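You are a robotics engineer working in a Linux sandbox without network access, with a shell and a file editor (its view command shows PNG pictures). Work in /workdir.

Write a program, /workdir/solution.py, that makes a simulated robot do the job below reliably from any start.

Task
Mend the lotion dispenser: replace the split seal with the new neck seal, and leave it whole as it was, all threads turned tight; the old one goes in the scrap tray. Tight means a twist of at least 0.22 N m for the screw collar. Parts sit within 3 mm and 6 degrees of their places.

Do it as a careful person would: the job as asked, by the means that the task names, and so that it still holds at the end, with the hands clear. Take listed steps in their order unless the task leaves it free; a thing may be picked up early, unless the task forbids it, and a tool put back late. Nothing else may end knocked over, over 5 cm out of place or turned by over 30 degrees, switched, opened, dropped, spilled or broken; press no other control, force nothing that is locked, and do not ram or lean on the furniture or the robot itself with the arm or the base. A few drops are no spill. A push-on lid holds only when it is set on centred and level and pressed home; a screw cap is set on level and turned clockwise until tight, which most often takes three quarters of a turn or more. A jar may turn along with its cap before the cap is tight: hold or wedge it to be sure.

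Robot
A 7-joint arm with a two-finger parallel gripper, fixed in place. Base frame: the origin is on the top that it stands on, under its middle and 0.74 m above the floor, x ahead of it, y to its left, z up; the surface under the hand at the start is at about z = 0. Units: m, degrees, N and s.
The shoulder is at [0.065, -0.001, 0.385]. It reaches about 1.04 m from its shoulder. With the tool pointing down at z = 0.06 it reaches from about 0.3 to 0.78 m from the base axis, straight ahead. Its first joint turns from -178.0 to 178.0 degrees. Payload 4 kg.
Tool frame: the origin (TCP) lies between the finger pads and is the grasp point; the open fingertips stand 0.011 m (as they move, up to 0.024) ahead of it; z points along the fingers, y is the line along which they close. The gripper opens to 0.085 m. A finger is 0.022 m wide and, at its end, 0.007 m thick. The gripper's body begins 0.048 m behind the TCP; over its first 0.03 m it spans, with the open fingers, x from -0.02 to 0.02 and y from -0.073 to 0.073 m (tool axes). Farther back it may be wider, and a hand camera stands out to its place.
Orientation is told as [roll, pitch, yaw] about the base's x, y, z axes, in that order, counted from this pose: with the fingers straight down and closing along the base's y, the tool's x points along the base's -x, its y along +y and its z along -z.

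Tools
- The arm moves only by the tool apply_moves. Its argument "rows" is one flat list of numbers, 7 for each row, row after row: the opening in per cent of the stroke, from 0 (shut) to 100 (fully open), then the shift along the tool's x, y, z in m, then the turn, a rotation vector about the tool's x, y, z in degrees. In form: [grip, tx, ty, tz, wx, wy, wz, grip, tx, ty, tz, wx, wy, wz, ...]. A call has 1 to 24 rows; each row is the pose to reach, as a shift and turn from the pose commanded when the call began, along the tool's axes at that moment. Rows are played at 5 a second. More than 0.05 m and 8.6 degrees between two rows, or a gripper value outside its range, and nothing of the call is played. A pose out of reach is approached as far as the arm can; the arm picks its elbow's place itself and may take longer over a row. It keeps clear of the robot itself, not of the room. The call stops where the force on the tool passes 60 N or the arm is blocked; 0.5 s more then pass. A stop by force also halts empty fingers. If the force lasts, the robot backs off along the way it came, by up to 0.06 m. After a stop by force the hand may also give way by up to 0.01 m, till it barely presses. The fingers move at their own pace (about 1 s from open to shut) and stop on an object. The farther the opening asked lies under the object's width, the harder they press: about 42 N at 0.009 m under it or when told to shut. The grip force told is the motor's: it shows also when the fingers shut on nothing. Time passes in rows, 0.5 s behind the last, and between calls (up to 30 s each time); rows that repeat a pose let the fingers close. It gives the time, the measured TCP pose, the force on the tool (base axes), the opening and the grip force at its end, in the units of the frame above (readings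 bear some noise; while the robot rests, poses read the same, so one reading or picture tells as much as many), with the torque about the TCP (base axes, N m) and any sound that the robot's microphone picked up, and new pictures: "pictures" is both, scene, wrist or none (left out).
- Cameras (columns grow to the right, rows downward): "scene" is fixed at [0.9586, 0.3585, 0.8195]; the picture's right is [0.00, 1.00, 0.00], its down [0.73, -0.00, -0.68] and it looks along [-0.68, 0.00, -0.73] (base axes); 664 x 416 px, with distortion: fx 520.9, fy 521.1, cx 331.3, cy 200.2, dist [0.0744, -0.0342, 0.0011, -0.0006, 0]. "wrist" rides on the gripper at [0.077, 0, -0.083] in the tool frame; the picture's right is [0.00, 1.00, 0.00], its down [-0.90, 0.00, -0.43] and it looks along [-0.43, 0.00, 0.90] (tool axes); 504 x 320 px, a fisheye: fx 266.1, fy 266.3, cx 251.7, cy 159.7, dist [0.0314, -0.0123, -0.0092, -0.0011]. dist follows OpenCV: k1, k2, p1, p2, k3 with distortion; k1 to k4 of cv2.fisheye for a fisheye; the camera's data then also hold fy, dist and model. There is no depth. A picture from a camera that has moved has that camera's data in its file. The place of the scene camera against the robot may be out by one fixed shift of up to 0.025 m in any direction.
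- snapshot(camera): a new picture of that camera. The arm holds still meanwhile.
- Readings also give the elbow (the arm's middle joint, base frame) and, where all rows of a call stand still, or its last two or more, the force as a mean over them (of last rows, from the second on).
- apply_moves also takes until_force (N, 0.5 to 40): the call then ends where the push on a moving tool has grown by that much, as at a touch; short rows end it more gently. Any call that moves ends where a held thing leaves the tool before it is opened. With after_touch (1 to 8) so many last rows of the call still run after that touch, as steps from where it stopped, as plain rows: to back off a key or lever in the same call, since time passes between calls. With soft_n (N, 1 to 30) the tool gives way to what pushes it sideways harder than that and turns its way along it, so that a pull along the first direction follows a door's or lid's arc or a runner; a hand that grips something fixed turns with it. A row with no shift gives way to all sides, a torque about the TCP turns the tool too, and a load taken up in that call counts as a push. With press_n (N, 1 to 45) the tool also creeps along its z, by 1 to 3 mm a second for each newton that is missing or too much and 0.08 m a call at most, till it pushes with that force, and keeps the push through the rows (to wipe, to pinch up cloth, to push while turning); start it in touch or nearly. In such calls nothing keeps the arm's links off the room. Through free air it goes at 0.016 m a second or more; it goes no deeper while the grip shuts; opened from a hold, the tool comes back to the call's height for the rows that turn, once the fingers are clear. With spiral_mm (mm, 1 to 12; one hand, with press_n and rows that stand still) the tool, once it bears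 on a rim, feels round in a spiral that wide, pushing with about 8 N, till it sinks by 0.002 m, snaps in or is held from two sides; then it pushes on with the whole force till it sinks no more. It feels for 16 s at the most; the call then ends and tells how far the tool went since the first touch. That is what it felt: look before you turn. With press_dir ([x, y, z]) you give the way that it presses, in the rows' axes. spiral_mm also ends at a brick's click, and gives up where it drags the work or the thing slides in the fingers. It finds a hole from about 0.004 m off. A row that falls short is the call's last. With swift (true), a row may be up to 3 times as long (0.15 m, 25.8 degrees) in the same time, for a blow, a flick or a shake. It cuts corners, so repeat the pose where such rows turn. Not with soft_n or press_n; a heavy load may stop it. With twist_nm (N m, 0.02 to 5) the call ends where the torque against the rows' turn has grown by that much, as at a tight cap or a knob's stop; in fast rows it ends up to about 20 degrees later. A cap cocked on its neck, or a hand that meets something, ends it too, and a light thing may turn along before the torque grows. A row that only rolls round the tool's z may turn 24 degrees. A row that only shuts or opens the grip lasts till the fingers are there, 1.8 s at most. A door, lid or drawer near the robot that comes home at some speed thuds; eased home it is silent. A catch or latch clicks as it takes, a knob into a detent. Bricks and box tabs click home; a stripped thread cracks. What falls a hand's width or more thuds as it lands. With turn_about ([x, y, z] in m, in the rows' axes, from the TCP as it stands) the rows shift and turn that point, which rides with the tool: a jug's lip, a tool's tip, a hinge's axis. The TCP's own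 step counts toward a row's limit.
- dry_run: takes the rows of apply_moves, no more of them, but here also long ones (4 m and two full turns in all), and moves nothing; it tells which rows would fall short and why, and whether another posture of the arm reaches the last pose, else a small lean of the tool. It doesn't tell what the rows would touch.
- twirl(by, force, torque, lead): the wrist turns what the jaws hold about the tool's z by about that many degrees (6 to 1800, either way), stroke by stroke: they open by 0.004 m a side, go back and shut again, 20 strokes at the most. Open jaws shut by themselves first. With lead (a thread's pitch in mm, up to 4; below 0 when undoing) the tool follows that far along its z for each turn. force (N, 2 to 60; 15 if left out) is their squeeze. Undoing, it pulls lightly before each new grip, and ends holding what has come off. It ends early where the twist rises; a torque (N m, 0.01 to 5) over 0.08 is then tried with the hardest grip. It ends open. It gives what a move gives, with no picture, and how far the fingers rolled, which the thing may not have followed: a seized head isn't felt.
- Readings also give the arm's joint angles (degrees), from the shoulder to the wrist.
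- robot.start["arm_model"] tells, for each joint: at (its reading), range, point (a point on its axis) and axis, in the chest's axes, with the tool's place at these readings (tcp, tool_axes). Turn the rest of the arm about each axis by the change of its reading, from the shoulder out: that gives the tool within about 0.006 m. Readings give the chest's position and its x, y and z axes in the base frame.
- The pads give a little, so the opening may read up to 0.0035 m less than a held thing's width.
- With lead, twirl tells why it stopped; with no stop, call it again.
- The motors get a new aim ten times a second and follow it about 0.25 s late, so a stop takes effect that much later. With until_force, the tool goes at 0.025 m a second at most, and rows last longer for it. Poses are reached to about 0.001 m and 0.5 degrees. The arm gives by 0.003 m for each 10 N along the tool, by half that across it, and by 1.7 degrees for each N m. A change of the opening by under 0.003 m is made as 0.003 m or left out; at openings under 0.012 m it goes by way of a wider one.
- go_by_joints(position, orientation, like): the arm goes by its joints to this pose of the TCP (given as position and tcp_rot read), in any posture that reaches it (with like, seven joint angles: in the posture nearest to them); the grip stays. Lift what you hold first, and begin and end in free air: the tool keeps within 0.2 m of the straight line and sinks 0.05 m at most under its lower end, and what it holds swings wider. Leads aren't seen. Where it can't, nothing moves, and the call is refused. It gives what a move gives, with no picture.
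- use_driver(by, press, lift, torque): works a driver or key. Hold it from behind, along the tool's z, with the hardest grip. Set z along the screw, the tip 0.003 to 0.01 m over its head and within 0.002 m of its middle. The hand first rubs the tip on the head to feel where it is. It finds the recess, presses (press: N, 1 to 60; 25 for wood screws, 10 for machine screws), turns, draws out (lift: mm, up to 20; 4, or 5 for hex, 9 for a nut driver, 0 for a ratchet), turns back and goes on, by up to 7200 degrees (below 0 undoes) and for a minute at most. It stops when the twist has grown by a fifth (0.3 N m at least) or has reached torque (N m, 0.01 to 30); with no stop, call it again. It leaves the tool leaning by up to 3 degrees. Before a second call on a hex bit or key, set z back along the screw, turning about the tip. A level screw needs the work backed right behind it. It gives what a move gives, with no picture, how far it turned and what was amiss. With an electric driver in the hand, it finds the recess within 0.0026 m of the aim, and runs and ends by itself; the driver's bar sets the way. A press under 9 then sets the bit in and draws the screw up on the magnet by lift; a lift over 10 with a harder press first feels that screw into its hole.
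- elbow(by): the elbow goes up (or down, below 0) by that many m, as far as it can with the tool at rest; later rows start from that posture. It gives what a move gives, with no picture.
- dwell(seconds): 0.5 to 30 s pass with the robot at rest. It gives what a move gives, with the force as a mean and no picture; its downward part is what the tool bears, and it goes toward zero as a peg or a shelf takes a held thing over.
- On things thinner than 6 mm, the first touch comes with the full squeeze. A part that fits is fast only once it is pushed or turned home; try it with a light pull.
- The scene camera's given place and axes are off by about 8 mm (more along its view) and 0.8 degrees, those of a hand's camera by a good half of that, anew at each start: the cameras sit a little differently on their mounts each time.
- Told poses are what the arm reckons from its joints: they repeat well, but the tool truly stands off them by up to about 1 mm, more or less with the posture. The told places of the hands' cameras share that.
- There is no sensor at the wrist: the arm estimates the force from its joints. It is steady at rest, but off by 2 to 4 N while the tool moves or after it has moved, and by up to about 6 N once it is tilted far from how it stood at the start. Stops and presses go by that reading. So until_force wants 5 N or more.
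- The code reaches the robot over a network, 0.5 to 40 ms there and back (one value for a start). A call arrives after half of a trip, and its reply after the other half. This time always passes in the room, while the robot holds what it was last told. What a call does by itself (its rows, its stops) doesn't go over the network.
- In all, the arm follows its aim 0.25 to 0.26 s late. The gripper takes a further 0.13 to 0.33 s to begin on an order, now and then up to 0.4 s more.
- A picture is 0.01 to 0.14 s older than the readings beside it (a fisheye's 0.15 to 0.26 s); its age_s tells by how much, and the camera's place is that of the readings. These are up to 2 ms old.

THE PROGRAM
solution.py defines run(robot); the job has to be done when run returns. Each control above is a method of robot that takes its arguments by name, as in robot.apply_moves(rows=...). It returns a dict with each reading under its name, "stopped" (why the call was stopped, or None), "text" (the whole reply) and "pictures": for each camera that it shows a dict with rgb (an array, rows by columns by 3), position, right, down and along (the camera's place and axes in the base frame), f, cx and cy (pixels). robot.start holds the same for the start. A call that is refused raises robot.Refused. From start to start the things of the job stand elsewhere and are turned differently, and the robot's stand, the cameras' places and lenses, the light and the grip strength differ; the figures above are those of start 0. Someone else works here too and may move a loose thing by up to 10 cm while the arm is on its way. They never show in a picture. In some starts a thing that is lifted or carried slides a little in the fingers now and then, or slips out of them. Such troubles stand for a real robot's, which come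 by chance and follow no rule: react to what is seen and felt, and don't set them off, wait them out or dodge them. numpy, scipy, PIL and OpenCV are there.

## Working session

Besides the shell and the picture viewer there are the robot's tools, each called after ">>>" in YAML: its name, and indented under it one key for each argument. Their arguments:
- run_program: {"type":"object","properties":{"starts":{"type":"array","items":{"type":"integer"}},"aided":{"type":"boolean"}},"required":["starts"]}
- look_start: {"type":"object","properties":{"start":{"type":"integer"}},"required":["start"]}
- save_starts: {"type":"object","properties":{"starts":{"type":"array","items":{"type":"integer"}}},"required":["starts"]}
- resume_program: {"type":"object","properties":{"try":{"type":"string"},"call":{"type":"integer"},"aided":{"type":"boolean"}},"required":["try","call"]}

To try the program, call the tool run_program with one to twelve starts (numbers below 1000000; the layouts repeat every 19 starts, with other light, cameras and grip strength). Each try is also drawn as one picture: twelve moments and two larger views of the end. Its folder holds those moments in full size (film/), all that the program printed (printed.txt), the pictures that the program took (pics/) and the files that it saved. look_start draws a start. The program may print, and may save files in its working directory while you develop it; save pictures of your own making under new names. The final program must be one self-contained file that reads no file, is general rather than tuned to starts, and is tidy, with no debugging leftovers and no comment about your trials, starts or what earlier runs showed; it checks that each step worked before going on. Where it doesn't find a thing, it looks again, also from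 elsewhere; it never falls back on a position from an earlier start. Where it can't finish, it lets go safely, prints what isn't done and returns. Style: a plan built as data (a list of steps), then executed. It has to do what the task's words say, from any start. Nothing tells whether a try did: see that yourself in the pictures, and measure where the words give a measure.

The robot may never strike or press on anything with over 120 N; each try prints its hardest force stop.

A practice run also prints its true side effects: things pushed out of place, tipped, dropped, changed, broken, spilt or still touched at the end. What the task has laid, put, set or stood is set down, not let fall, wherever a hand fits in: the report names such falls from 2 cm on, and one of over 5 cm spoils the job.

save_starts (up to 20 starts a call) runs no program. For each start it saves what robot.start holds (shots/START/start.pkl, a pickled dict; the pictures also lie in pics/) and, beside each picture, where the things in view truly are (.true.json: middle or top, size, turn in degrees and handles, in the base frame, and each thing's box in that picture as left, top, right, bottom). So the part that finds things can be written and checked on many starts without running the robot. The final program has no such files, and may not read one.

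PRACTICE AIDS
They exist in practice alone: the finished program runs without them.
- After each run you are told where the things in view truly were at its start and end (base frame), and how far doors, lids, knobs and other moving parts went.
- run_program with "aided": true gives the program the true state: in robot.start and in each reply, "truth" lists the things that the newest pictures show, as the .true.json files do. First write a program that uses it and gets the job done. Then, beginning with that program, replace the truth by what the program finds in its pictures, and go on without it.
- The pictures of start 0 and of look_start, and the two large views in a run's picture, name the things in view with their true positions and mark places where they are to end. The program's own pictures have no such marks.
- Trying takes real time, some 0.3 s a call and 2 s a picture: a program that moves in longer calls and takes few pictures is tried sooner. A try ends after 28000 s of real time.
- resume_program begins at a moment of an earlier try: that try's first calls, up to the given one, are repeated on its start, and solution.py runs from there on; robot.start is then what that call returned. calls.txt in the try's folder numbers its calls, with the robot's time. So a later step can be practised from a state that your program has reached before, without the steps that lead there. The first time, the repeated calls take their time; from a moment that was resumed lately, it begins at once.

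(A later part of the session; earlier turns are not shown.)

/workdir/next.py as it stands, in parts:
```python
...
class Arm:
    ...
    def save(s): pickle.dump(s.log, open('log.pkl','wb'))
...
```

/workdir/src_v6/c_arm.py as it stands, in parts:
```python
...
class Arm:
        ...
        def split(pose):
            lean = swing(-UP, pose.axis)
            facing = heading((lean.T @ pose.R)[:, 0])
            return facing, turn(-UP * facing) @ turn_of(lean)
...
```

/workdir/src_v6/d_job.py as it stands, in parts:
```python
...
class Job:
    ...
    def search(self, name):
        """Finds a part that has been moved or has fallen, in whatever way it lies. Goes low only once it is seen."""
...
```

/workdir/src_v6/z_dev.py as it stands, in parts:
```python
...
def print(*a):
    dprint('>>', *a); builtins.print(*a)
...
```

View /workdir/runs/037_start224/film.png

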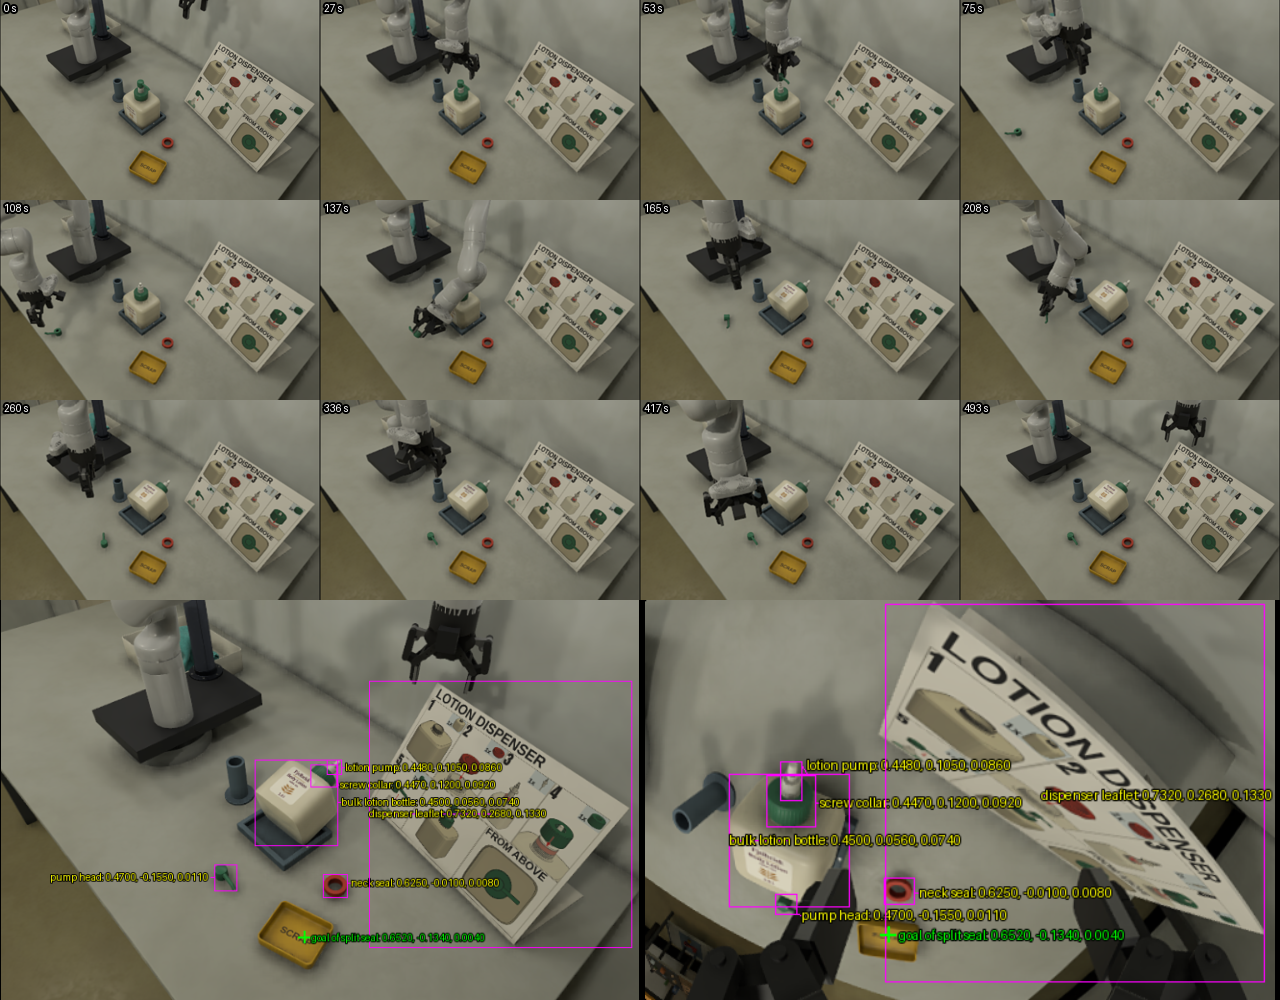

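```bash
cd /workdir && ls runs/037_start224/film; cat src/c_arm.py; cat src/b_room.py
```

```text
00_0s.png
01_27s.png
02_53s.png
03_75s.png
04_108s.png
05_137s.png
06_165s.png
07_208s.png
08_260s.png
09_336s.png
10_417s.png
11_493s.png


# ---------------------------------------------------------------- the arm

SHOULDER, UPPER_ARM, FOREARM, HAND_LENGTH = np.array([0.06, 0, 0.385]), 0.4207, 0.3144, 0.3095
DOWN = np.diag([1.0, -1.0, -1.0])  # fingers down, camera on the +x side
STROKE, SWIVEL = 0.085, 35
Posture = namedtuple('Posture', 'joints elbow swivel')


class Trouble(Exception):
    """Something did not go as it should."""


class OutOfReach(Trouble):
    """The arm has fallen short of a pose."""


class Blocked(Trouble):
    """The hand has met something where the way seemed free."""


class Stuck(Trouble):
    """A part lies so that it cannot be taken."""


class Lost(Trouble):
    """A thing has been looked for everywhere in vain."""


def bearing(point):
    return heading(point - SHOULDER)


def overhead(point, z, facing):
    return Pose([point[0], point[1], z], turn(UP * facing) @ DOWN)


def posture(hand, swivel=0):
    """The joint angles and the elbow's place for a hand pose, with the elbow up or swung to the right by so many
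    degrees. None where the arm does not reach."""
    def angle(axis, a, b):
        return np.degrees(np.arctan2(cross(a, b) @ axis, a @ b))

    wrist = hand.p - HAND_LENGTH * hand.axis - SHOULDER
    span = np.linalg.norm(wrist)
    if not 0.262 < span < 0.705 or np.hypot(*wrist[:2]) < 0.18:
        return None
    ahead, along = wrist / span, (UPPER_ARM ** 2 + span ** 2 - FOREARM ** 2) / (2 * span)
    left = unit(cross(UP, ahead))
    side = np.cos(np.radians(swivel)) * left + np.sin(np.radians(swivel)) * cross(ahead, left)
    upper = (ahead * along + cross(ahead, side) * np.sqrt(UPPER_ARM ** 2 - along ** 2)) / UPPER_ARM
    fore = (wrist - UPPER_ARM * upper) / FOREARM
    hinge, level = unit(cross(fore, hand.axis)), unit(cross(UP, upper))
    hinge, level = hinge * (1 if hinge @ side > -0.75 else -1), level * (1 if level @ left > 0 else -1)
    joints = [heading(cross(level, UP)), angle(level, UP, upper), angle(-upper, level, side), angle(side, upper, fore),
              angle(-fore, side, hinge), angle(hinge, fore, hand.axis), angle(-hand.axis, hinge, -hand.R[:, 1])]
    return Posture(joints, SHOULDER + UPPER_ARM * upper, swivel) if abs(joints[5]) < 112 else None


def headroom(bench, elbow, hand):
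    """How far the arm keeps from the bench's wall and shelf. The elbow is never let in under the shelf."""
    _, left, high = bench.local(np.linspace(elbow, hand.p - HAND_LENGTH * hand.axis, 6)).T
    shelf = np.hypot(np.maximum(SHELF_EDGE - left, 0), np.maximum(SHELF_HEIGHT - high, 0))
    return min(SHELF_EDGE - left[0], shelf.min(), WALL - left[-1]) - 0.07


def clear_posture(hand, bench):
    """The posture in which the arm reaches a hand pose and keeps off the bench, if there is one."""
    for swivel in (0, SWIVEL):
        arm = posture(hand, swivel)
        if arm is None or abs(arm.joints[6]) > 166:
            break
        if headroom(bench, arm.elbow, hand) > 0.025:
            return arm
    return None


def strain(hand, bench):
    """What a hand pose costs the arm: more near the ends of its joints, and infinite where it cannot be reached."""
    arm = clear_posture(hand, bench)
    if arm is None:
        return np.inf
    bend, twist, pitch, roll = np.abs(arm.joints[3:])
    cramp = 5 * max(bend - 135, 0) + 2 * max(42 - bend, 0) + max(twist - 70, 0) / 2 + 2 * max(pitch - 104, 0)
    return arm.swivel + roll / 15 + cramp


class Arm:
    """Moves the hand, keeps the last readings and takes pictures."""

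    def __init__(self, robot):
        self.robot, self.opening, self.heard, self.bench = robot, STROKE, '', None
        self.cameras = {'scene': Camera(), 'wrist': Camera()}
        self.note(robot.start)

    def note(self, reply, aim=None):
        """Takes in a reply. Rows count from the commanded pose, so that is tracked beside the measured one."""
        self.reply, self.stopped, self.width = reply, reply.get('stopped') or '', reply['width']
        self.heard += str(reply.get('heard', ''))
        self.hand = Pose(reply['position'], Rotation.from_euler('xyz', reply['tcp_rot'], degrees=True).as_matrix()
                         @ turn(UP * 180) @ DOWN)
        self.fell_short = any('out of reach' in key for key in reply)
        if aim is None or self.stopped or self.fell_short:
            aim = self.hand
        elif np.linalg.norm(reply['contact_force']) < 6:
            error = aim.inverse() * self.hand
            gain = 0.3 if np.linalg.norm(error.p) < 0.0015 else 1
            aim = aim * Pose(gain * error.p, turn(gain * turn_of(error.R)))
        self.aim = aim

    def call(self, control, **arguments):
        try:
            return getattr(self.robot, control)(**arguments)
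        except self.robot.Refused as refusal:
            raise OutOfReach(f'{control} was refused: {refusal}')

    def rows(self, poses):
        steps = [self.aim.inverse() * pose for pose in poses]
        return [float(x) for s in steps for x in (100 * self.opening / STROKE, *s.p, *turn_of(s.R))]

    def play(self, poses, **options):
        self.note(self.call('apply_moves', rows=self.rows(poses), **options), None if 'press_n' in options else poses[-1])

    def path(self, start, goal, step=0.035, roll=None):
        """Poses on the straight way between two, turning the way round that keeps the wrist in its range."""
        def split(pose):
            lean = swing(-UP, pose.axis)
            facing = heading((lean.T @ pose.R)[:, 0])
            return facing, turn(-UP * facing) @ turn_of(lean)
        (facing0, lean0), (facing1, lean1) = split(start), split(goal)
        roll = self.reply['joint angles'][6] if roll is None else roll
        before = roll + wrap(facing0 - bearing(start.p) - roll) + bearing(start.p)
        spin_by = wrap(facing1 - bearing(goal.p)) + bearing(goal.p) - before
        if abs(wrap(spin_by)) < 30:
            spin_by = wrap(spin_by)
        count = max(np.linalg.norm(goal.p - start.p) / step, (abs(spin_by) + np.linalg.norm(lean1 - lean0)) / 8, 1)
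        return [Pose(start.p + s * (goal.p - start.p),
                     turn(UP * (facing0 + s * spin_by)) @ turn(lean0 + s * (lean1 - lean0)) @ DOWN)
                for s in np.linspace(0, 1, int(np.ceil(count)) + 1)[1:]]

    @property
    def gripping(self):
        return self.reply['grip_force'] > 1 and self.width > 0.004

    def safe_rows(self, poses):
        """How many of these poses can be played before the elbow, which drifts, has to be looked at again."""
        if self.bench is None:
            return len(poses)
        elbow, start = np.array(self.reply['elbow']), posture(self.aim)
        now, drift = headroom(self.bench, elbow, self.aim), 0
        for count, (last, pose) in enumerate(zip([self.aim] + poses, poses)):
            then = posture(pose)
            room = headroom(self.bench, elbow + (then.elbow - start.elbow if start and then else 0), pose)
            if count == 0 and room < min(now + 0.0005, 0):
                raise OutOfReach('the arm would come too near the shelf')
            drift += (0.0012 * pose.turn_to(last) + 0.1 * np.linalg.norm(pose.p - last.p)) * (1 + (pose.tilt < 155) + 2 * (not then))
            if count > 0 and room < drift:
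                return count
        return len(poses)

    def follow(self, goal, step, **options):
        """Goes straight toward a pose. Where the grip has given way for a moment, goes on if the thing is still held."""
        for _ in range(6):
            poses = self.path(self.aim, goal, step)
            while poses:
                count = self.safe_rows(poses[:20])
                self.play(poses[:count], **options)
                poses = [] if self.stopped or self.fell_short else poses[count:]
            if 'left the tool' not in self.stopped:
                return
            self.let_grip_steady()
            if not self.gripping:
                break
        raise Trouble('it has slipped out of the fingers')

    def move(self, goal, step=0.035):
        """Goes through free air."""
        if np.linalg.norm(goal.p - self.aim.p) < 0.0003 and goal.turn_to(self.aim) < 0.3:
            return
        for _ in range(2):
            self.follow(goal, step)
            if self.stopped:
                raise Blocked(self.stopped)
            if not self.fell_short:
                return
        if np.linalg.norm(self.hand.p - goal.p) > 0.006 or goal.turn_to(self.hand) > 4:
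            raise OutOfReach('the arm does not reach there')

    def feel(self, goal, force=8, step=0.008):
        """Goes slowly until a touch, and gives how far short of the goal that was."""
        self.follow(goal, step, until_force=force)
        return np.linalg.norm(self.hand.p - goal.p)

    def back_off(self, by):
        self.move(self.aim.shifted(-by * self.aim.axis), 0.02)

    def rise(self, by, step=0.02):
        self.move(self.aim.shifted(by * UP), step)

    def jaws(self, opening):
        if opening != self.opening:
            self.opening = opening
            self.play([self.aim] * 2)

    def let_grip_steady(self):
        for _ in range(5):
            width, force = self.width, self.reply['grip_force']
            self.wait(0.5)
            if abs(self.width - width) < 0.0004 and abs(self.reply['grip_force'] - force) < 1 + 0.1 * force:
                return

    def twirl(self, **arguments):
        self.note(self.call('twirl', **arguments))

    def settle(self, goal, swivel=0):
        """Goes by the joints to a pose, which puts the elbow and the wrist where the plans expect them."""
        angles = Rotation.from_matrix(goal.R @ DOWN @ turn(UP * 180)).as_euler('xyz', degrees=True)
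        arm = posture(goal, swivel)
        if arm is None:
            raise OutOfReach('the arm does not reach there')
        self.note(self.call('go_by_joints', position=goal.p.tolist(), orientation=angles.tolist(),
                            like=np.array(arm.joints).tolist()))

    def lift_elbow(self):
        """Brings the elbow back to the top, where the shelf allows that."""
        arm = clear_posture(self.aim, self.bench)
        if arm and not arm.swivel:
            self.note(self.call('elbow', by=0.3))

    def wait(self, seconds):
        self.note(self.call('dwell', seconds=seconds), self.aim)

    def look(self, camera='wrist'):
        """A picture, taken once the arm is at rest."""
        self.wait(0.5)
        picture = self.call('snapshot', camera=camera)['pictures'][camera]
        view = View(picture, self.cameras[camera], self.hand if camera == 'wrist' else None, self.width)
        if view.camera.grey is None:
            view.learn_grey()
        return view


# ---------------------------------------------------------------- the room

def block(x, y, z, gap):
    """Points on the faces of a box."""
    axes = [np.linspace(*side, max(2, int(np.ceil((side[1] - side[0]) / gap)) + 1)) for side in (x, y, z)]
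    points = np.stack(np.meshgrid(*axes), -1).reshape(-1, 3)
    return points[np.any((points == points.min(0)) | (points == points.max(0)), axis=1)]


@lru_cache
def hand_points(opening):
    """The hand's surface in the tool frame: x, y, z and the room that each point wants."""
    tip, half = fingertip(opening), opening / 2
    finger = [(block((-0.011, 0.011), (half, half + 0.007), (tip - 0.04, tip), 0.006), 0.001),
              (block((-0.013, 0.013), (half + 0.007, half + 0.018), (tip - 0.045, tip - 0.019), 0.009), 0.003)]
    pieces = finger + [(points * [1, -1, 1], room) for points, room in finger]
    body = [ring(33, -86, 12)] + [ring(41 if z > -240 else 52, z, 12) for z in range(-102, -340, -21)]
    pieces += [(block((-0.02, 0.02), (-0.073, 0.073), (-0.078, -0.046), 0.016), 0.005), (np.vstack(body), 0.007),
               (block((0.045, 0.09), (-0.018, 0.018), (-0.115, -0.081), 0.018), 0.006),
               (block((0.05, 0.08), (-0.048, 0.048), (-0.19, -0.155), 0.025), 0.008)]
    return np.vstack([np.c_[points, np.full(len(points), room)] for points, room in pieces])


# The bench's wall runs along on the left, seen from the stand toward the nest, and carries a shelf.
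WALL, SHELF_EDGE, SHELF_HEIGHT = 0.44, 0.2, 0.755
SHOULDER_TOP, TRAY_FLOOR = 0.115, 0.004
PEDESTAL = np.vstack([block((-0.06, 0.13), (-0.14, 0.19), (0, 0.108), 0.01), block((0.01, 0.11), (-0.05, 0.05), (0.1, 0.4), 0.02)])

# How a fallen part may rest: on what level, at which heights it then shows, and which of its directions may point up.
Perch = namedtuple('Perch', 'level heights ups')
PERCHES = {name: [Perch(level, [level + 0.012], ups) for level in (0, SHOULDER_TOP)] for name, ups in RESTS.items()}
PERCHES['pump'] += [Perch(0.095, [0.117], [X]),
                    Perch(0, np.arange(0.02, 0.12, 0.012), [(1, 0, 0.6), (1, 0, 1.2), (1, 0, 2.4), (1, 0, -0.9), (1, 0, -2.6)])]


class Obstacles:
    """What the hand has to keep off, and the hand poses that have already come to nothing."""

    def __init__(self, points, bench, failed):
        self.tree, self.bench, self.failed = cKDTree(points), bench, failed

    def gap(self, hand, points):
        """How much more room than they want these points of the hand have: to the things, and to the table."""
        world = hand.apply(points[:, :3])
        distance = np.minimum(self.tree.query(world, distance_upper_bound=0.06)[0], 0.06)
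        distance = np.minimum(distance, WALL - 0.003 - self.bench.local(world)[:, 1])
        return np.min(distance - points[:, 3]), np.min(world[:, 2] - points[:, 3])


class Room:
    """Where the things are, and where the table has been seen bare."""
    CELL = 0.005

    def __init__(self):
        self.poses, self.bench = {}, None
        self.blocked, self.failed, self.bumps = [], [], []  # spots, grips and places of the hand that gave trouble
        self.cells = np.moveaxis(np.mgrid[-200:200, -200:200, 0:1][..., 0], 0, 2) * self.CELL
        self.bare = np.zeros(self.cells.shape[:2], np.uint8)

    def bodies(self, *but):
        return [Body(name, pose) for name, pose in self.poses.items() if name not in but]

    def index(self, points):
        return tuple(np.clip(np.round(np.atleast_2d(points)[:, :2] / self.CELL).astype(int) + 200, 0, 399).T)

    def note_table(self, view):
        """Wide, even, grey stretches of a picture are bare table."""
        light = cv2.GaussianBlur(view.light, (0, 0), 0.8)
        slope = np.hypot(cv2.Sobel(light, cv2.CV_32F, 1, 0), cv2.Sobel(light, cv2.CV_32F, 0, 1)) / 8
        grey = np.linalg.norm(cv2.GaussianBlur(view.chroma, (0, 0), 1.5) - view.camera.grey, axis=2) < 0.08
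        plain = np.uint8(grey & (slope < 0.025) & (light > np.percentile(light, 75) - 0.8))
        count, labels, stats, _ = cv2.connectedComponentsWithStats(cv2.morphologyEx(plain, cv2.MORPH_OPEN, disc(5)))
        wide = (stats[:, cv2.CC_STAT_AREA] > 9000) & (np.arange(count) > 0)
        pixels = view.project(self.cells)
        steep = np.linalg.norm(self.cells - view.eye.p, axis=2) < 2.2 * view.eye.p[2]
        if view.eye.p[2] > 0.25:
            self.bare |= (sample(np.float32(wide[labels]), pixels) > 0.5) & view.shows(pixels) & steep

    def footprint(self, *but):
        mask = np.zeros_like(self.bare)
        for name, pose in self.poses.items():
            if name not in but:
                mask[self.index(pose.apply(SKINS[name]))] = 1
        return mask

    def table(self):
        """The stretch of table around the bottle that is bare or holds known things only."""
        known = cv2.morphologyEx(self.bare | cv2.dilate(self.footprint(), disc(4)), cv2.MORPH_OPEN, disc(2))
        _, labels = cv2.connectedComponents(known)
        table = np.uint8(labels == labels[self.index(self.poses['bottle'].p)])
        count, labels, stats, _ = cv2.connectedComponentsWithStats(1 - table)
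        return table | (stats[:, cv2.CC_STAT_AREA] < 250)[labels]

    def in_tray(self, points):
        return np.all(abs(self.poses['tray'].local(points)[..., :2]) < (0.05, 0.04), axis=-1)

    def leaflet(self, table):
        """Points on a wedge that holds the leaflet, which leans back toward the wall."""
        ahead, left, _ = self.bench.local(self.cells[table == 0]).T
        edge = ahead[(ahead > -0.06) & (abs(left - 0.14) < 0.05)].min(initial=0.1)
        wedge = block((edge - 0.01, 0.55), (0.17, WALL), (0, 0.27), 0.012)
        wedge[:, 2] = np.minimum(wedge[:, 2], 1.9 * (wedge[:, 1] - 0.1))
        return self.bench.apply(wedge)

    def obstacles(self, *but):
        """The known things, and a steep bank on all that is not known to be table."""
        table = self.table()
        inward = cv2.distanceTransform(1 - table, cv2.DIST_L2, 5) * self.CELL
        bank = (inward > 0) & (inward < 0.3)
        bank[1::2], bank[:, 1::2] = False, False
        points = [self.cells[bank] + np.minimum(1.4 * inward[bank], 0.27)[:, None] * UP, self.leaflet(table), PEDESTAL]
        points += [pose.apply(SKINS[name]) for name, pose in self.poses.items() if name not in but]
        return Obstacles(np.vstack(points + self.bumps), self.bench, self.failed)

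    def around(self, name, pose):
        """All that the hand must keep off while it has a part at this pose: not what that is stacked on."""
        stacked = [other for other, at in self.poses.items()
                   if other not in ('bottle', 'tray') and np.linalg.norm((at.p - pose.p)[:2]) < 0.012 < pose.p[2] - 0.08]
        return self.obstacles(name, *stacked)

    def free_spot(self, name, near, radius):
        """The bare spot nearest to a point that has the given room around it, or the roomiest one."""
        room = cv2.distanceTransform(self.table() & (1 - self.footprint(name)), cv2.DIST_L2, 5) * self.CELL
        out = self.cells - SHOULDER * [1, 1, 0]
        elbow = self.bench.local(SHOULDER + 0.33 * unit(out))[..., 1]
        cost = np.linalg.norm(self.cells - near * [1, 1, 0], axis=2) + 8 * np.maximum(radius - room, 0)
        cost += 8 * np.maximum(abs(np.linalg.norm(out, axis=2) - 0.46) - 0.12, 0) + 8 * np.maximum(elbow - 0.08, 0)
        for point in self.blocked:
            cost += np.linalg.norm(self.cells - point * [1, 1, 0], axis=2) < radius
        return self.cells[np.unravel_index(cost.argmin(), cost.shape)]

    def signs(self, name, view, low):
        """How much each pixel of a view looks like a part; not a number where the view cannot tell."""
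        own = SHAPES[name][0].colour
        signs = view.colour(own).copy()
        for other, pose in self.poses.items():
            if SHAPES[other][0].colour in (own, 'cream' if own == 'white' else own):
                signs[silhouette(view, pose.apply(SKINS[other]))] = np.nan
            elif low and other in ('bottle', 'stand'):
                signs[silhouette(view, pose.apply(SKINS[other])) & (signs < 0.5)] = np.nan
        return signs

    def chart(self, name, views, points, heights):
        """How much the place over each point looks like a part at one of these heights, in all views that show it."""
        signs, chart = [self.signs(name, view, heights[0] < 0.1) for view in views], np.zeros(len(points))
        for z in heights:
            at = points + z * UP
            looks = np.array([np.where(view.sees(at), sample(image, view.project(at[:, None]))[:, 0], np.nan)
                              for view, image in zip(views, signs)])
            count = np.isfinite(looks).sum(0)
            chart = np.maximum(chart, (np.nansum(looks, 0) / np.maximum(count, 1 + (z > 0.015))) ** 2)
        return chart

    def sightings(self, name, views):
        """Where and how a lost part may lie: a group of poses for each place that looks like it."""
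        groups, table = [], cv2.dilate(self.table(), disc(2))
        for level, heights, ups in PERCHES[name]:
            centre, reach = (self.poses['bottle'].p, 0.24) if heights[-1] > 0.1 else (views[0].hand.p * [1, 1, 0], 0.4)
            cells = centre + np.moveaxis(np.mgrid[-reach:reach:0.0025, -reach:reach:0.0025, 0:1][..., 0], 0, 2)
            points, shape = cells.reshape(-1, 3), cells.shape[:2]
            chart = np.float32(self.chart(name, views, points, heights) * table[self.index(points)]).reshape(shape)
            cells[..., 2] = np.maximum(level, TRAY_FLOOR * self.in_tray(cells))
            hits = np.argwhere(chart > 0.5)
            if len(hits) > 15:
                crop = tuple(slice(max(low - 16, 0), high + 16) for low, high in zip(hits.min(0), hits.max(0)))
                groups += likely_poses(name, ups, chart[crop], cells[crop])
        return groups
```

```bash
cd /workdir && cat src/c_grip.py; sed -n 70,90p runs/037_start224/calls.txt | cut -c1-200
```

```text
# ---------------------------------------------------------------- ways to grip

# A place to grip a part by: a stretch of a frame's z axis, the middle of a plain grip on it and the height of the TCP
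# in that grip; the part's width there, the opening that clears it and the opening that holds it.
Handle = namedtuple('Handle', 'low high middle tcp width open shut frame cost', defaults=(Pose(), 0))
PARTS = {
    'head': Handle(0.0, 0.020, 0.012, 0.0265, 0.026, 0.050, 0.0),
    'collar': Handle(0.0, 0.028, 0.019, 0.029, 0.056, 0.075, 0.0),
    'pump': Handle(0.003, 0.027, 0.018, 0.033, 0.022, 0.050, 0.0),
    'old seal': Handle(0.006, 0.0156, 0.012, 0.0298, 0.045, 0.057, 0.039),
    'new seal': Handle(0.006, 0.0156, 0.012, 0.0298, 0.045, 0.057, 0.040),
}


def spare(frame, low, high, width, cost, shut=0.0):
    return Handle(low, high, (low + high) / 2, (low + high) / 2 + 0.016, width, width + 0.018, shut, frame, cost)


# Other handles, by which a part can at least be laid elsewhere.
RADIAL, TANGENTIAL = np.column_stack([Y, UP, X]), np.column_stack([-X, UP, Y])
SEAL_RIM = spare(Pose((0.016, 0, 0.0078), TANGENTIAL), -0.008, 0.008, 0.0156, 45, 0.010)
SPARES = {
    'head': [spare(Pose(0.011 * UP, RADIAL), -0.011, 0.011, 0.022, 25), spare(Pose(0.0164 * UP, RADIAL), 0.022, 0.044, 0.008, 42)],
    'collar': [spare(Pose((0.025, 0, 0.014), TANGENTIAL), -0.011, 0.011, 0.028, 35)],
    'pump': [spare(Pose(), -0.037, 0.0, 0.026, 34), spare(Pose(), -0.075, -0.049, 0.008, 56), spare(Pose(), -0.095, -0.073, 0.008, 67)],
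    'old seal': [SEAL_RIM],
    'new seal': [SEAL_RIM],
}
APPROACH, TIP_ROOM, MOST_LEAN = 0.045, 0.002, 66

# The ways in which a part rests on the table, the best first. For each, its tilt there and then the tilts from which
# it tips into that rest by itself.
SEAL_TILTS = [(0, 25, 45, 65), (90,), (180,)]
TILTS = {'head': [(0, 10, 20), (100, 115), (180,)], 'collar': [(0, 20, 35, 55), (90,), (180,)], 'pump': [(79,)],
         'old seal': SEAL_TILTS, 'new seal': SEAL_TILTS}

# A pose in which a part may be let go: on what, how far the hand may lean there, how far above it the part may be,
# and what choosing it costs.
Stop = namedtuple('Stop', 'where pose lean drop cost', defaults=(0.0, 0))
# A hold is the hand's pose in the frame of the part that it has. Holds are many of them, as arrays.
Holds = namedtuple('Holds', 'handle p R cost family')
Grip = namedtuple('Grip', 'cost hand hold handle', defaults=(None, None, None))


def hold_families(skin, handle, twists):
    """Holds whose pads close across a handle, with their costs. Those that differ only by a shift come as one family."""
    def contact(points):
        inside = np.minimum(0.011 - abs(points[..., 0]), tip - points[..., 2])
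        return ramp(inside, 0, 0.004).sum(-1)

    tip, plain = fingertip(handle.width), Pose(handle.tcp * UP, DOWN)
    line, skin = np.arange(handle.low, handle.high, MM)[:, None] * UP, handle.frame.local(skin)
    shifts = np.mgrid[-15:16:3, 0:1, -6:1:3].reshape(3, -1).T * MM
    for twist, lean in product(twists, range(-180, 180, 5)):
        hold = plain.turned(turn(UP * twist) @ turn(Y * lean), handle.middle * UP)
        firm = np.minimum(contact(hold.local(line) - shifts[:, None]) / contact(plain.local(line)), 1)
        x, y, z = np.moveaxis(hold.local(skin) - shifts[:, None], -1, 0)
        beside = np.where((abs(y) > handle.width / 2 + 0.002) & (z < tip + 0.0025), abs(x) - 0.011, 1).min(1)
        cost = 60 * (1 - firm) + 20 * ramp(-beside, -0.006, -0.002) + np.linalg.norm(shifts, axis=1) / MM + min(abs(twist), 30)
        good = (beside > 0.0025) & (z.min(1) > -0.042) & (firm > 0.33)
        yield [(handle.frame * hold * Pose(shifts[i]), handle.cost + cost[i]) for i in np.flatnonzero(good)]


@lru_cache
def holds_on(name, handle):
    """All holds on a part by one handle. A round part's are not spun about its axis."""
    twists = range(-180, 180, 15 if handle is PARTS[name] else 90) if name == 'head' else [0]
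    families = hold_families(SKINS[name], handle, twists)
    found = [(hold.p, hold.R, cost, index) for index, family in enumerate(families) for hold, cost in family]
    return Holds(handle, *map(np.array, zip(*found)))


@lru_cache
def hand_corners(handle):
    """The outermost points of the hand, open and shut on a handle, in the tool frame."""
    points = np.vstack([hand_points(opening) for opening in (handle.open, handle.width)])
    points = points[:, :3] + (points[:, 3:] - MM) * unit(points[:, :3] * [1, 1, 0])
    return points[ConvexHull(points).vertices]


def lean_and_room(handle, pose, holds):
    """For holds on a part at a pose: how far the hand leans, and how high its lowest point is over the table."""
    up = pose.R[2] @ holds.R
    room = pose.p[2] + holds.p @ pose.R[2] + (up @ hand_corners(handle).T).min(-1)
    return np.degrees(np.arccos(np.clip(-up[..., 2], -1, 1))), room


def serves(stop, holds):
    """Whether holds will do for a stop: a part that has to be fitted must be held across its upper end."""
    x, y, z = np.moveaxis(holds.p + 0.013 * holds.R[..., 2], -1, 0)
    return (z > 0) & (np.hypot(x, y) < 0.022) & (abs(holds.R[..., 2, 1]) < 0.3) | (stop.where in ('table', 'tray'))


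def lean_cost(lean):
    return lean * (1 + lean / 40)


def awkwardness(hand, handle, obstacles):
    """What a hand pose costs for the arm and for want of room; infinite where it cannot be."""
    back = hand.shifted(-APPROACH * hand.axis)
    cost = max(strain(pose, obstacles.bench) for pose in (hand, back, hand.shifted(0.12 * UP)))
    aside = min(obstacles.gap(pose, hand_points(handle.open))[0] for pose in (hand, back)) if cost < np.inf else 0
    cost += 60 * sum(np.linalg.norm(hand.p - bad.p) < 0.015 and hand.turn_to(bad) < 20 for bad in obstacles.failed)
    return cost + 1000 * max(0.015 - aside, 0) if aside > 0 else np.inf


def hand_for(name, handle, hold, stop, obstacles, further=lambda hand: 0):
    """The cost and pose of the best hand that has a part at a stop in a given hold, counting any further costs."""
    lean, room = lean_and_room(handle, stop.pose, hold)
    drop = max(TIP_ROOM - room, 0)
    if lean > stop.lean + 8 or drop > stop.drop + 0.003 or not serves(stop, hold):
        return np.inf, None
    hands = [(stop.pose * hold).shifted(drop * UP)]
    if name != 'head' or stop.where != 'bottle':
        pivot = middle(name, stop.pose)
        ahead = bearing(pivot) - 90 - heading(hands[0].R[:, 1])
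        hands = [hands[0].turned(turn(UP * (ahead + angle)), pivot) for angle in range(-180, 180, 15)]
    best = np.inf, None
    for cost, hand in sorted(((awkwardness(hand, handle, obstacles), hand) for hand in hands), key=first):
        if cost < best[0]:
            best = min(best, (cost + further(hand), hand), key=first)
    return best[0] + lean_cost(lean) + 4 * drop / MM + stop.cost, best[1]


def spun_poses(name, pose):
    """The poses that a part has as well as this one, since it is round."""
    if name == 'head':
        return [pose]
    level = unit(cross(UP, pose.axis)) if 4 < pose.tilt < 176 else turn(UP * bearing(pose.p)) @ Y
    x = unit(cross(level, pose.axis))
    squared = Pose(pose.p, np.column_stack([x, cross(pose.axis, x), pose.axis]))
    return [squared * Pose(R=turn(UP * angle)) for angle in range(0, 360, 15)]


def plan_grip(name, holds, pose, around, stop, around_stop, near, thorough, best):
    """The cheapest grip that takes a part at a pose and can bring it to a stop, or else the best one so far.
    Tries the best hold of each family, or a few of each."""
    lean, room = lean_and_room(holds.handle, stop.pose, holds)
    drop = np.maximum(TIP_ROOM - room, 0)
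    at_best = lean_cost(lean) + 4 * drop / MM + stop.cost
    base = np.where((lean <= stop.lean) & (drop <= stop.drop) & serves(stop, holds), holds.cost + at_best, np.inf)
    options, at_stop = [], {}
    for spun in spun_poses(name, pose):
        lean, room = lean_and_room(holds.handle, spun, holds)
        bound = np.where((lean <= MOST_LEAN) & (room >= TIP_ROOM), base + lean_cost(lean), np.inf)
        order = np.argsort(bound)[:np.isfinite(bound).sum()]
        kinds = holds.family[order] * 4 + (order % 4 if thorough else 0)
        options += [(bound[i], i, spun) for i in order[np.unique(kinds, return_index=True)[1]]]
    for bound, i, spun in sorted(options, key=first):
        if bound >= best.cost:
            break
        hold = Pose(holds.p[i], holds.R[i])
        hand = spun * hold
        cost = bound + awkwardness(hand, holds.handle, around) + (hand.turn_to(near) / 6 if near else 0)
        if cost < best.cost:
            if i not in at_stop:
                at_stop[i] = hand_for(name, holds.handle, hold, stop, around_stop)[0] - at_best[i]
            best = min(best, Grip(cost + at_stop[i], hand, hold, holds.handle), key=first)
    return best
70 119.6 s snapshot
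71 121.7 s apply_moves
72 124.0 s apply_moves
73 125.6 s apply_moves
74 126.6 s dwell
75 128.0 s apply_moves
76 128.7 s apply_moves
77 129.8 s dwell
78 129.8 s snapshot
79 136.8 s apply_moves
80 137.9 s apply_moves
81 138.9 s dwell
82 140.0 s dwell
83 143.5 s dwell
84 145.5 s apply_moves
85 147.0 s apply_moves
86 152.6 s go_by_joints
87 156.2 s apply_moves
88 157.2 s dwell
89 157.3 s snapshot
90 160.3 s apply_moves
```

```bash
cd /workdir && python3 -c "
from PIL import Image
im=Image.open('runs/037_start224/film/05_137s.png'); print(im.size)
w,h=im.size
im.crop((int(w*0.15),0,int(w*0.75),h)).resize((int(w*0.6*2.2),int(h*2.2)),Image.LANCZOS).save('v/a.png')"; ls runs/037_start224/pics | head -40
```

```text
(640, 400)
000_scene.json
000_scene.png
000_wrist.json
000_wrist.png
004_wrist.json
004_wrist.png
008_wrist.json
008_wrist.png
013_wrist.json
013_wrist.png
016_wrist.json
016_wrist.png
021_wrist.json
021_wrist.png
025_wrist.json
025_wrist.png
031_wrist.json
031_wrist.png
041_wrist.json
041_wrist.png
049_scene.json
049_scene.png
059_wrist.json
059_wrist.png
063_wrist.json
063_wrist.png
066_wrist.json
066_wrist.png
073_wrist.json
073_wrist.png
076_wrist.json
076_wrist.png
080_wrist.json
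080_wrist.png
086_wrist.json
086_wrist.png
096_wrist.json
096_wrist.png
110_wrist.json
110_wrist.png
```

View /workdir/v/a.png

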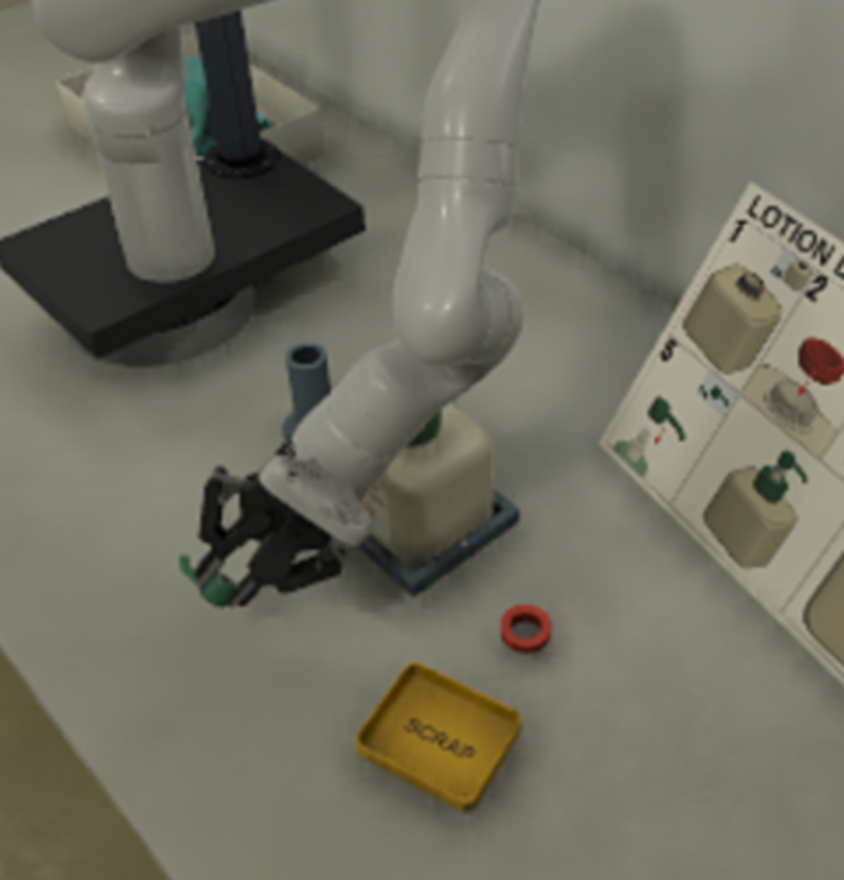

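```bash
cd /workdir && cat > solution.py <<'E'
def run(robot):
    s = robot.start
    print({k: s[k] for k in ('t', 'position', 'tcp_rot', 'joint angles', 'elbow', 'stopped', 'contact_force')})
    r = robot.snapshot(camera='scene')
    print([(t['name'], t['centre'], t.get('tilt')) for t in r['truth'] if 'bottle' in t['name'] or 'collar' in t['name']])
E
```

```text
(no output)
```

>>> resume_program:
  try: "037_start224"
  call: 85
  aided: true

```text
start 224: the program ran to its end; ended at 147 s after 1 calls; force stops 0; side effects: none; picture: runs/038_start224/film.png
truly, at the start (base frame, m): neck seal middle [0.625, -0.01, 0.008], turned -2.0 degrees; lotion pump middle [0.45, 0.01, 0.12], turned 0.0 degrees; screw collar middle [0.45, 0.01, 0.135], turned 0.0 degrees; pump head middle [0.47, 0.01, 0.189], turned 0.0 degrees; scrap top [0.652, -0.134, 0.004], turned 18.0 degrees; dispenser leaflet middle [0.732, 0.268, 0.133], turned -10.0 degrees; bulk lotion bottle middle [0.45, 0.01, 0.069], turned 0.0 degrees
truly, at the end (base frame, m): neck seal middle [0.625, -0.01, 0.008], turned -2.0 degrees; pump head middle [0.322, -0.18, 0.009], turned -30.0 degrees; scrap top [0.652, -0.134, 0.004], turned 18.0 degrees; bulk lotion bottle middle [0.45, 0.01, 0.069], turned 0.0 degrees; scrap tray middle [0.652, -0.134, 0.011], turned 18.0 degrees
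{'t': 147.0, 'position': [0.4613, -0.182, 0.0793], 'tcp_rot': [40.4, 17.8, 129.6], 'joint angles': [22.1, 67.1, 37.0, 93.0, 4.6, 49.1, -59.0], 'elbow': [0.4232, 0.1401, 0.5451], 'stopped': None, 'contact_force': [-1.2, -0.3, -1.0]}
[('screw collar', [0.45, 0.01, 0.135], 0), ('bulk lotion bottle', [0.45, 0.01, 0.069], 0)]
```

>>> resume_program:
  try: "037_start224"
  call: 86
  aided: true

```text
start 224: the program ran to its end; ended at 153 s after 1 calls; force stops 0; side effects: lp bottle tipped; lp bottle was pushed out of place; picture: runs/039_start224/film.png
truly, at the start (base frame, m): neck seal middle [0.625, -0.01, 0.008], turned -2.0 degrees; lotion pump middle [0.45, 0.01, 0.12], turned 0.0 degrees; screw collar middle [0.45, 0.01, 0.135], turned 0.0 degrees; pump head middle [0.47, 0.01, 0.189], turned 0.0 degrees; scrap top [0.652, -0.134, 0.004], turned 18.0 degrees; dispenser leaflet middle [0.732, 0.268, 0.133], turned -10.0 degrees; bulk lotion bottle middle [0.45, 0.01, 0.069], turned 0.0 degrees
truly, at the end (base frame, m): neck seal middle [0.625, -0.01, 0.008], turned -2.0 degrees; lotion pump middle [0.448, 0.105, 0.086], turned 2.0 degrees; screw collar middle [0.447, 0.12, 0.092], turned 2.0 degrees; pump head middle [0.322, -0.18, 0.009], turned -30.0 degrees; scrap top [0.652, -0.134, 0.004], turned 18.0 degrees; bulk lotion bottle middle [0.45, 0.056, 0.074], turned 2.0 degrees
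{'t': 152.6, 'position': [0.4491, 0.0087, 0.4097], 'tcp_rot': [0.1, 0.0, -178.7], 'joint angles': [-47.1, 26.4, -72.4, 91.2, 25.5, 81.3, -26.3], 'elbow': [0.176, -0.1401, 0.765], 'stopped': None, 'contact_force': [-1.3, 0.3, -1.2]}
[('screw collar', [0.447, 0.12, 0.092], 75), ('bulk lotion bottle', [0.45, 0.056, 0.074], 75)]
```

```bash
cd /workdir && cat > e44.py <<'E'
import glob, re, pickle, numpy as np, sys
for f in sorted(glob.glob('runs/0[23]*/dev.txt')):
    L = open(f).read().split('\n')
    yaw = None
    for l in L:
        m = re.search(r'refit bottle \S+ \[(.*?)\] tilt \S+ yaw (\S+)', l)
        if m: b = np.array(eval('['+m[1]+']')); yaw = np.radians(float(m[2])); break
    if yaw is None: continue
    R = np.array([[np.cos(yaw), np.sin(yaw), 0], [-np.sin(yaw), np.cos(yaw), 0], [0,0,1]])
    for i, l in enumerate(L):
        if l.startswith('>>') and ('slipped' in l or 'not in the fingers' in l):
            rec = next((x for x in L[i:i+4] if 'recover' in x), None)
            ins = next((x for x in L[i:] if 'inspect' in x and 'True' in x), None)
            if rec and ins:
                p = np.array(eval(re.search(r'(\[.*?\])', rec)[1])); q = np.array(eval(re.search(r'True (\[.*?\])', ins)[1]))
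                step = [x for x in L[:i] if x.startswith('==')][-1][3:28]
                print(f[5:-8], l[3:40].ljust(38), step.ljust(26), np.round(R @ (p-b)), np.round(R @ (q-b)), re.search(r'tilt (\d+)', ins)[1])
E
python3 e44.py; grep -h INJECT runs/0[23]*/dev.txt | grep -v "^INJECT pump" | sort | cut -c8-90 | awk '{print}' | head -120
```

```text
020_start101   head: it has slipped out of the fin  press the head on #213 t=  [  1. -43. 282.] [ 181. -291.   -1.] 0
020_start103   new seal: it has slipped out of the  fit the new seal #126 t=2  [ 141. -132.   89.] [ 143. -132.    0.] 1
020_start103   new seal: it has slipped out of the  fit the new seal #126 t=2  [ 142. -133.   92.] [ 142. -133.    0.] 1
020_start104   old seal: it has slipped out of the  put the split seal in the  [-15.  -9. 216.] [  0.   0. 127.] 1
020_start106   old seal: it has slipped out of the  put the split seal in the  [  1.   1. 217.] [  0.   1. 126.] 1
023_start202   new seal: the new seal is not in th  fit the new seal #175 t=3  [ -2.  -1. 230.] [ -1.   0. 127.] 0
023_start205   pump: it has slipped out of the fin  lift the pump into its st  [-134.  -94.  285.] [-309.  -50.   20.] 79
030_start203   collar: it has slipped out of the f  unscrew the collar #43 t=  [  87. -225.  289.] [ 138. -205.    0.] 0
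030_start211   collar: it has slipped out of the f  set the collar on #390 t=  [-205. -190.   71.] [-158. -166.    0.] 0
030_start211   collar: it has slipped out of the f  set the collar on #390 t=  [-184. -205.  101.] [-123. -120.    0.] 0
031_start203   pump: it has slipped out of the fin  cycle 1 stand #296 t=572.  [ 156. -136.   96.] [  84. -183.   20.] 81
031_start205   collar: it has slipped out of the f  unscrew the collar #60 t=  [ -91. -173.  289.] [-119. -272.   28.] 180
033_start301   collar: it has slipped out of the f  unscrew the collar #44 t=  [146.  26. 288.] [185.  63.  28.] 180
033_start302   pump: it has slipped out of the fin  lift the pump into its st  [-159.   -0.  288.] [-159.    1.  102.] 0
033_start302   pump: it has slipped out of the fin  lift the pump into its st  [-161.    1.  255.] [-160.    2.  102.] 0
034_start306   collar: it has slipped out of the f  unscrew the collar #43 t=  [-119. -146.  287.] [-98. -89.   0.] 0
034_start311   pump: it has slipped out of the fin  lift the pump into its st  [-155.    2.  218.] [-159.   -2.  102.] 0
034_start315   old seal: it has slipped out of the  put the split seal in the  [ -1.  -1. 233.] [ -0.  -1. 127.] 0
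035_start214   collar: it has slipped out of the f  unscrew the collar #145 t  [-83. 166. 289.] [-232.  404.   28.] 90
035_start217   head: it has slipped out of the fin  press the head on #445 t=  [  43. -138.  280.] [ 152. -176.   22.] 180
036_start323   head: the head is not in the finger  press the head on #225 t=  [   0. -173.  103.] [ -16. -183.    0.] 0
036_start328   new seal: it has slipped out of the  fit the new seal #159 t=2  [195.  73. 106.] [200.  76.   0.] 0
037_start218   pump: it has slipped out of the fin  put the pump back #340 t=  [-154.   37.  292.] [-411.  192.   21.] 80
037_start224   head: it has slipped out of the fin  pull the head off #20 t=3  [  14. -191.   79.] [-148. -191.   15.] 101
037_start226   collar: it has slipped out of the f  unscrew the collar #47 t=  [-121. -222.  121.] [-128. -226.   27.] 89
collar #158 from [-0.05, -0.13, 0.24] to [-0.057, -0.123, 0.014] tilt 180
collar #212 from [-0.11, -0.13, 0.09] to [-0.113, -0.144, 0.014] tilt 0
collar #246 from [-0.06, -0.11, 0.24] to [-0.067, -0.173, 0.014] tilt 0
collar #349 from [0.14, -0.04, 0.11] to [0.151, -0.119, 0.014] tilt 180
collar #412 from [-0.02, -0.02, 0.25] to [-0.026, -0.028, 0.145] tilt 90
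collar #445 from [-0.07, -0.18, 0.25] to [-0.044, -0.169, 0.014] tilt 0
collar #455 from [-0.04, 0.13, 0.26] to [-0.033, 0.209, 0.014] tilt 0
collar #469 from [-0.0, -0.0, 0.24] to [-0.0, 0.0, 0.141] tilt 0
collar #481 from [-0.01, 0.06, 0.21] to [-0.023, 0.199, 0.028] tilt 90
collar #492 from [-0.09, -0.22, 0.2] to [-0.103, -0.28, 0.014] tilt 0
collar #572 from [-0.01, 0.04, 0.24] to [-0.039, 0.099, 0.027] tilt 90
collar #65 from [0.05, -0.01, 0.24] to [0.31, -0.055, 0.014] tilt 180
collar #66 from [-0.01, 0.05, 0.26] to [0.155, 0.316, 0.017] tilt 174
collar #66 from [-0.07, -0.09, 0.26] to [0.002, -0.129, 0.014] tilt 180
collar #70 from [-0.02, 0.1, 0.15] to [-0.059, 0.173, 0.014] tilt 180
collar #71 from [0.21, 0.03, 0.08] to [0.198, -0.026, 0.014] tilt 0
collar #76 from [-0.05, 0.07, 0.19] to [-0.044, 0.384, 0.014] tilt 180
collar #88 from [-0.06, 0.08, 0.24] to [-0.108, 0.411, 0.027] tilt 90
head #247 from [-0.0, -0.16, 0.09] to [0.023, -0.168, 0.011] tilt 0
head #338 from [0.0, -0.16, 0.15] to [-0.001, -0.182, 0.011] tilt 0
head #38 from [-0.0, -0.1, 0.24] to [-0.047, -0.146, 0.009] tilt 101
head #38 from [0.0, -0.06, 0.24] to [-0.036, -0.272, 0.009] tilt 101
head #385 from [-0.01, 0.09, 0.26] to [-0.257, 0.202, 0.009] tilt 101
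head #39 from [-0.0, -0.1, 0.24] to [-0.048, -0.255, 0.009] tilt 101
head #39 from [-0.0, -0.16, 0.24] to [-0.324, -0.099, 0.009] tilt 101
head #40 from [-0.0, -0.04, 0.21] to [0.032, -0.332, -0.729] tilt 0
head #40 from [-0.0, -0.1, 0.16] to [-0.003, -0.203, 0.011] tilt 180
head #40 from [-0.01, -0.07, 0.19] to [0.013, -0.358, 0.011] tilt 180
head #40 from [0.0, -0.09, 0.18] to [-0.164, -0.318, 0.011] tilt 180
head #40 from [0.0, -0.12, 0.26] to [-0.067, -0.135, 0.011] tilt 0
head #40 from [0.0, -0.12, 0.26] to [-0.191, -0.204, 0.009] tilt 101
head #41 from [-0.01, -0.04, 0.26] to [0.06, -0.149, 0.009] tilt 101
head #42 from [-0.01, -0.04, 0.26] to [0.016, -0.19, 0.011] tilt 180
head #42 from [0.0, -0.03, 0.26] to [0.147, -0.008, 0.011] tilt 180
head #465 from [0.07, -0.22, 0.24] to [0.091, -0.219, 0.011] tilt 0
head #48 from [-0.01, -0.15, 0.24] to [-0.204, -0.149, 0.009] tilt 101
head #488 from [0.0, -0.16, 0.08] to [0.019, -0.153, 0.011] tilt 0
head #49 from [-0.0, -0.11, 0.14] to [0.073, -0.308, 0.009] tilt 101
head #49 from [-0.01, -0.11, 0.14] to [0.252, -0.233, -0.731] tilt 101
head #537 from [-0.0, -0.11, 0.15] to [0.025, -0.141, 0.011] tilt 0
head #601 from [-0.0, -0.05, 0.24] to [0.018, -0.256, 0.011] tilt 180
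head #613 from [0.01, -0.13, 0.24] to [0.024, -0.127, 0.011] tilt 0
head #630 from [-0.02, -0.12, 0.26] to [-0.194, -0.116, 0.011] tilt 180
head #733 from [-0.04, -0.16, 0.12] to [-0.032, -0.167, 0.011] tilt 0
head #758 from [0.0, -0.04, 0.25] to [0.09, -0.277, 0.009] tilt 101
new seal #147 from [0.07, -0.07, 0.21] to [0.191, -0.103, 0.008] tilt 180
new seal #147 from [0.13, -0.08, 0.09] to [0.13, -0.082, 0.008] tilt 0
new seal #229 from [0.07, -0.03, 0.21] to [0.126, 0.067, 0.008] tilt 180
new seal #231 from [0.03, -0.02, 0.21] to [0.046, -0.016, 0.125] tilt 0
new seal #298 from [0.02, 0.01, 0.18] to [0.025, 0.007, 0.136] tilt 52
new seal #342 from [0.1, -0.11, 0.19] to [0.114, -0.016, 0.008] tilt 180
new seal #382 from [0.03, -0.07, 0.21] to [0.017, -0.098, 0.008] tilt 0
new seal #424 from [0.06, -0.08, 0.16] to [0.08, -0.1, 0.008] tilt 0
old seal #113 from [0.12, -0.0, 0.19] to [0.09, 0.046, 0.021] tilt 140
old seal #114 from [0.12, -0.0, 0.19] to [0.111, -0.006, 0.02] tilt 61
old seal #117 from [0.06, -0.01, 0.21] to [0.086, -0.019, 0.022] tilt 128
old seal #119 from [0.27, 0.09, 0.16] to [0.259, 0.083, 0.012] tilt 0
old seal #155 from [0.12, 0.01, 0.21] to [0.132, 0.014, 0.02] tilt 35
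old seal #224 from [0.12, -0.05, 0.19] to [0.158, -0.037, 0.008] tilt 0
old seal #249 from [0.1, -0.03, 0.19] to [0.038, -0.012, 0.133] tilt 31
old seal #260 from [0.23, 0.01, 0.19] to [0.142, 0.103, 0.008] tilt 180
old seal #306 from [0.03, -0.0, 0.19] to [0.041, -0.005, 0.132] tilt 27
old seal #330 from [0.14, -0.05, 0.21] to [0.16, -0.027, 0.008] tilt 0
old seal #346 from [0.25, -0.05, 0.18] to [0.313, -0.15, 0.008] tilt 0
old seal #386 from [0.17, 0.05, 0.19] to [0.13, 0.082, 0.008] tilt 180
```

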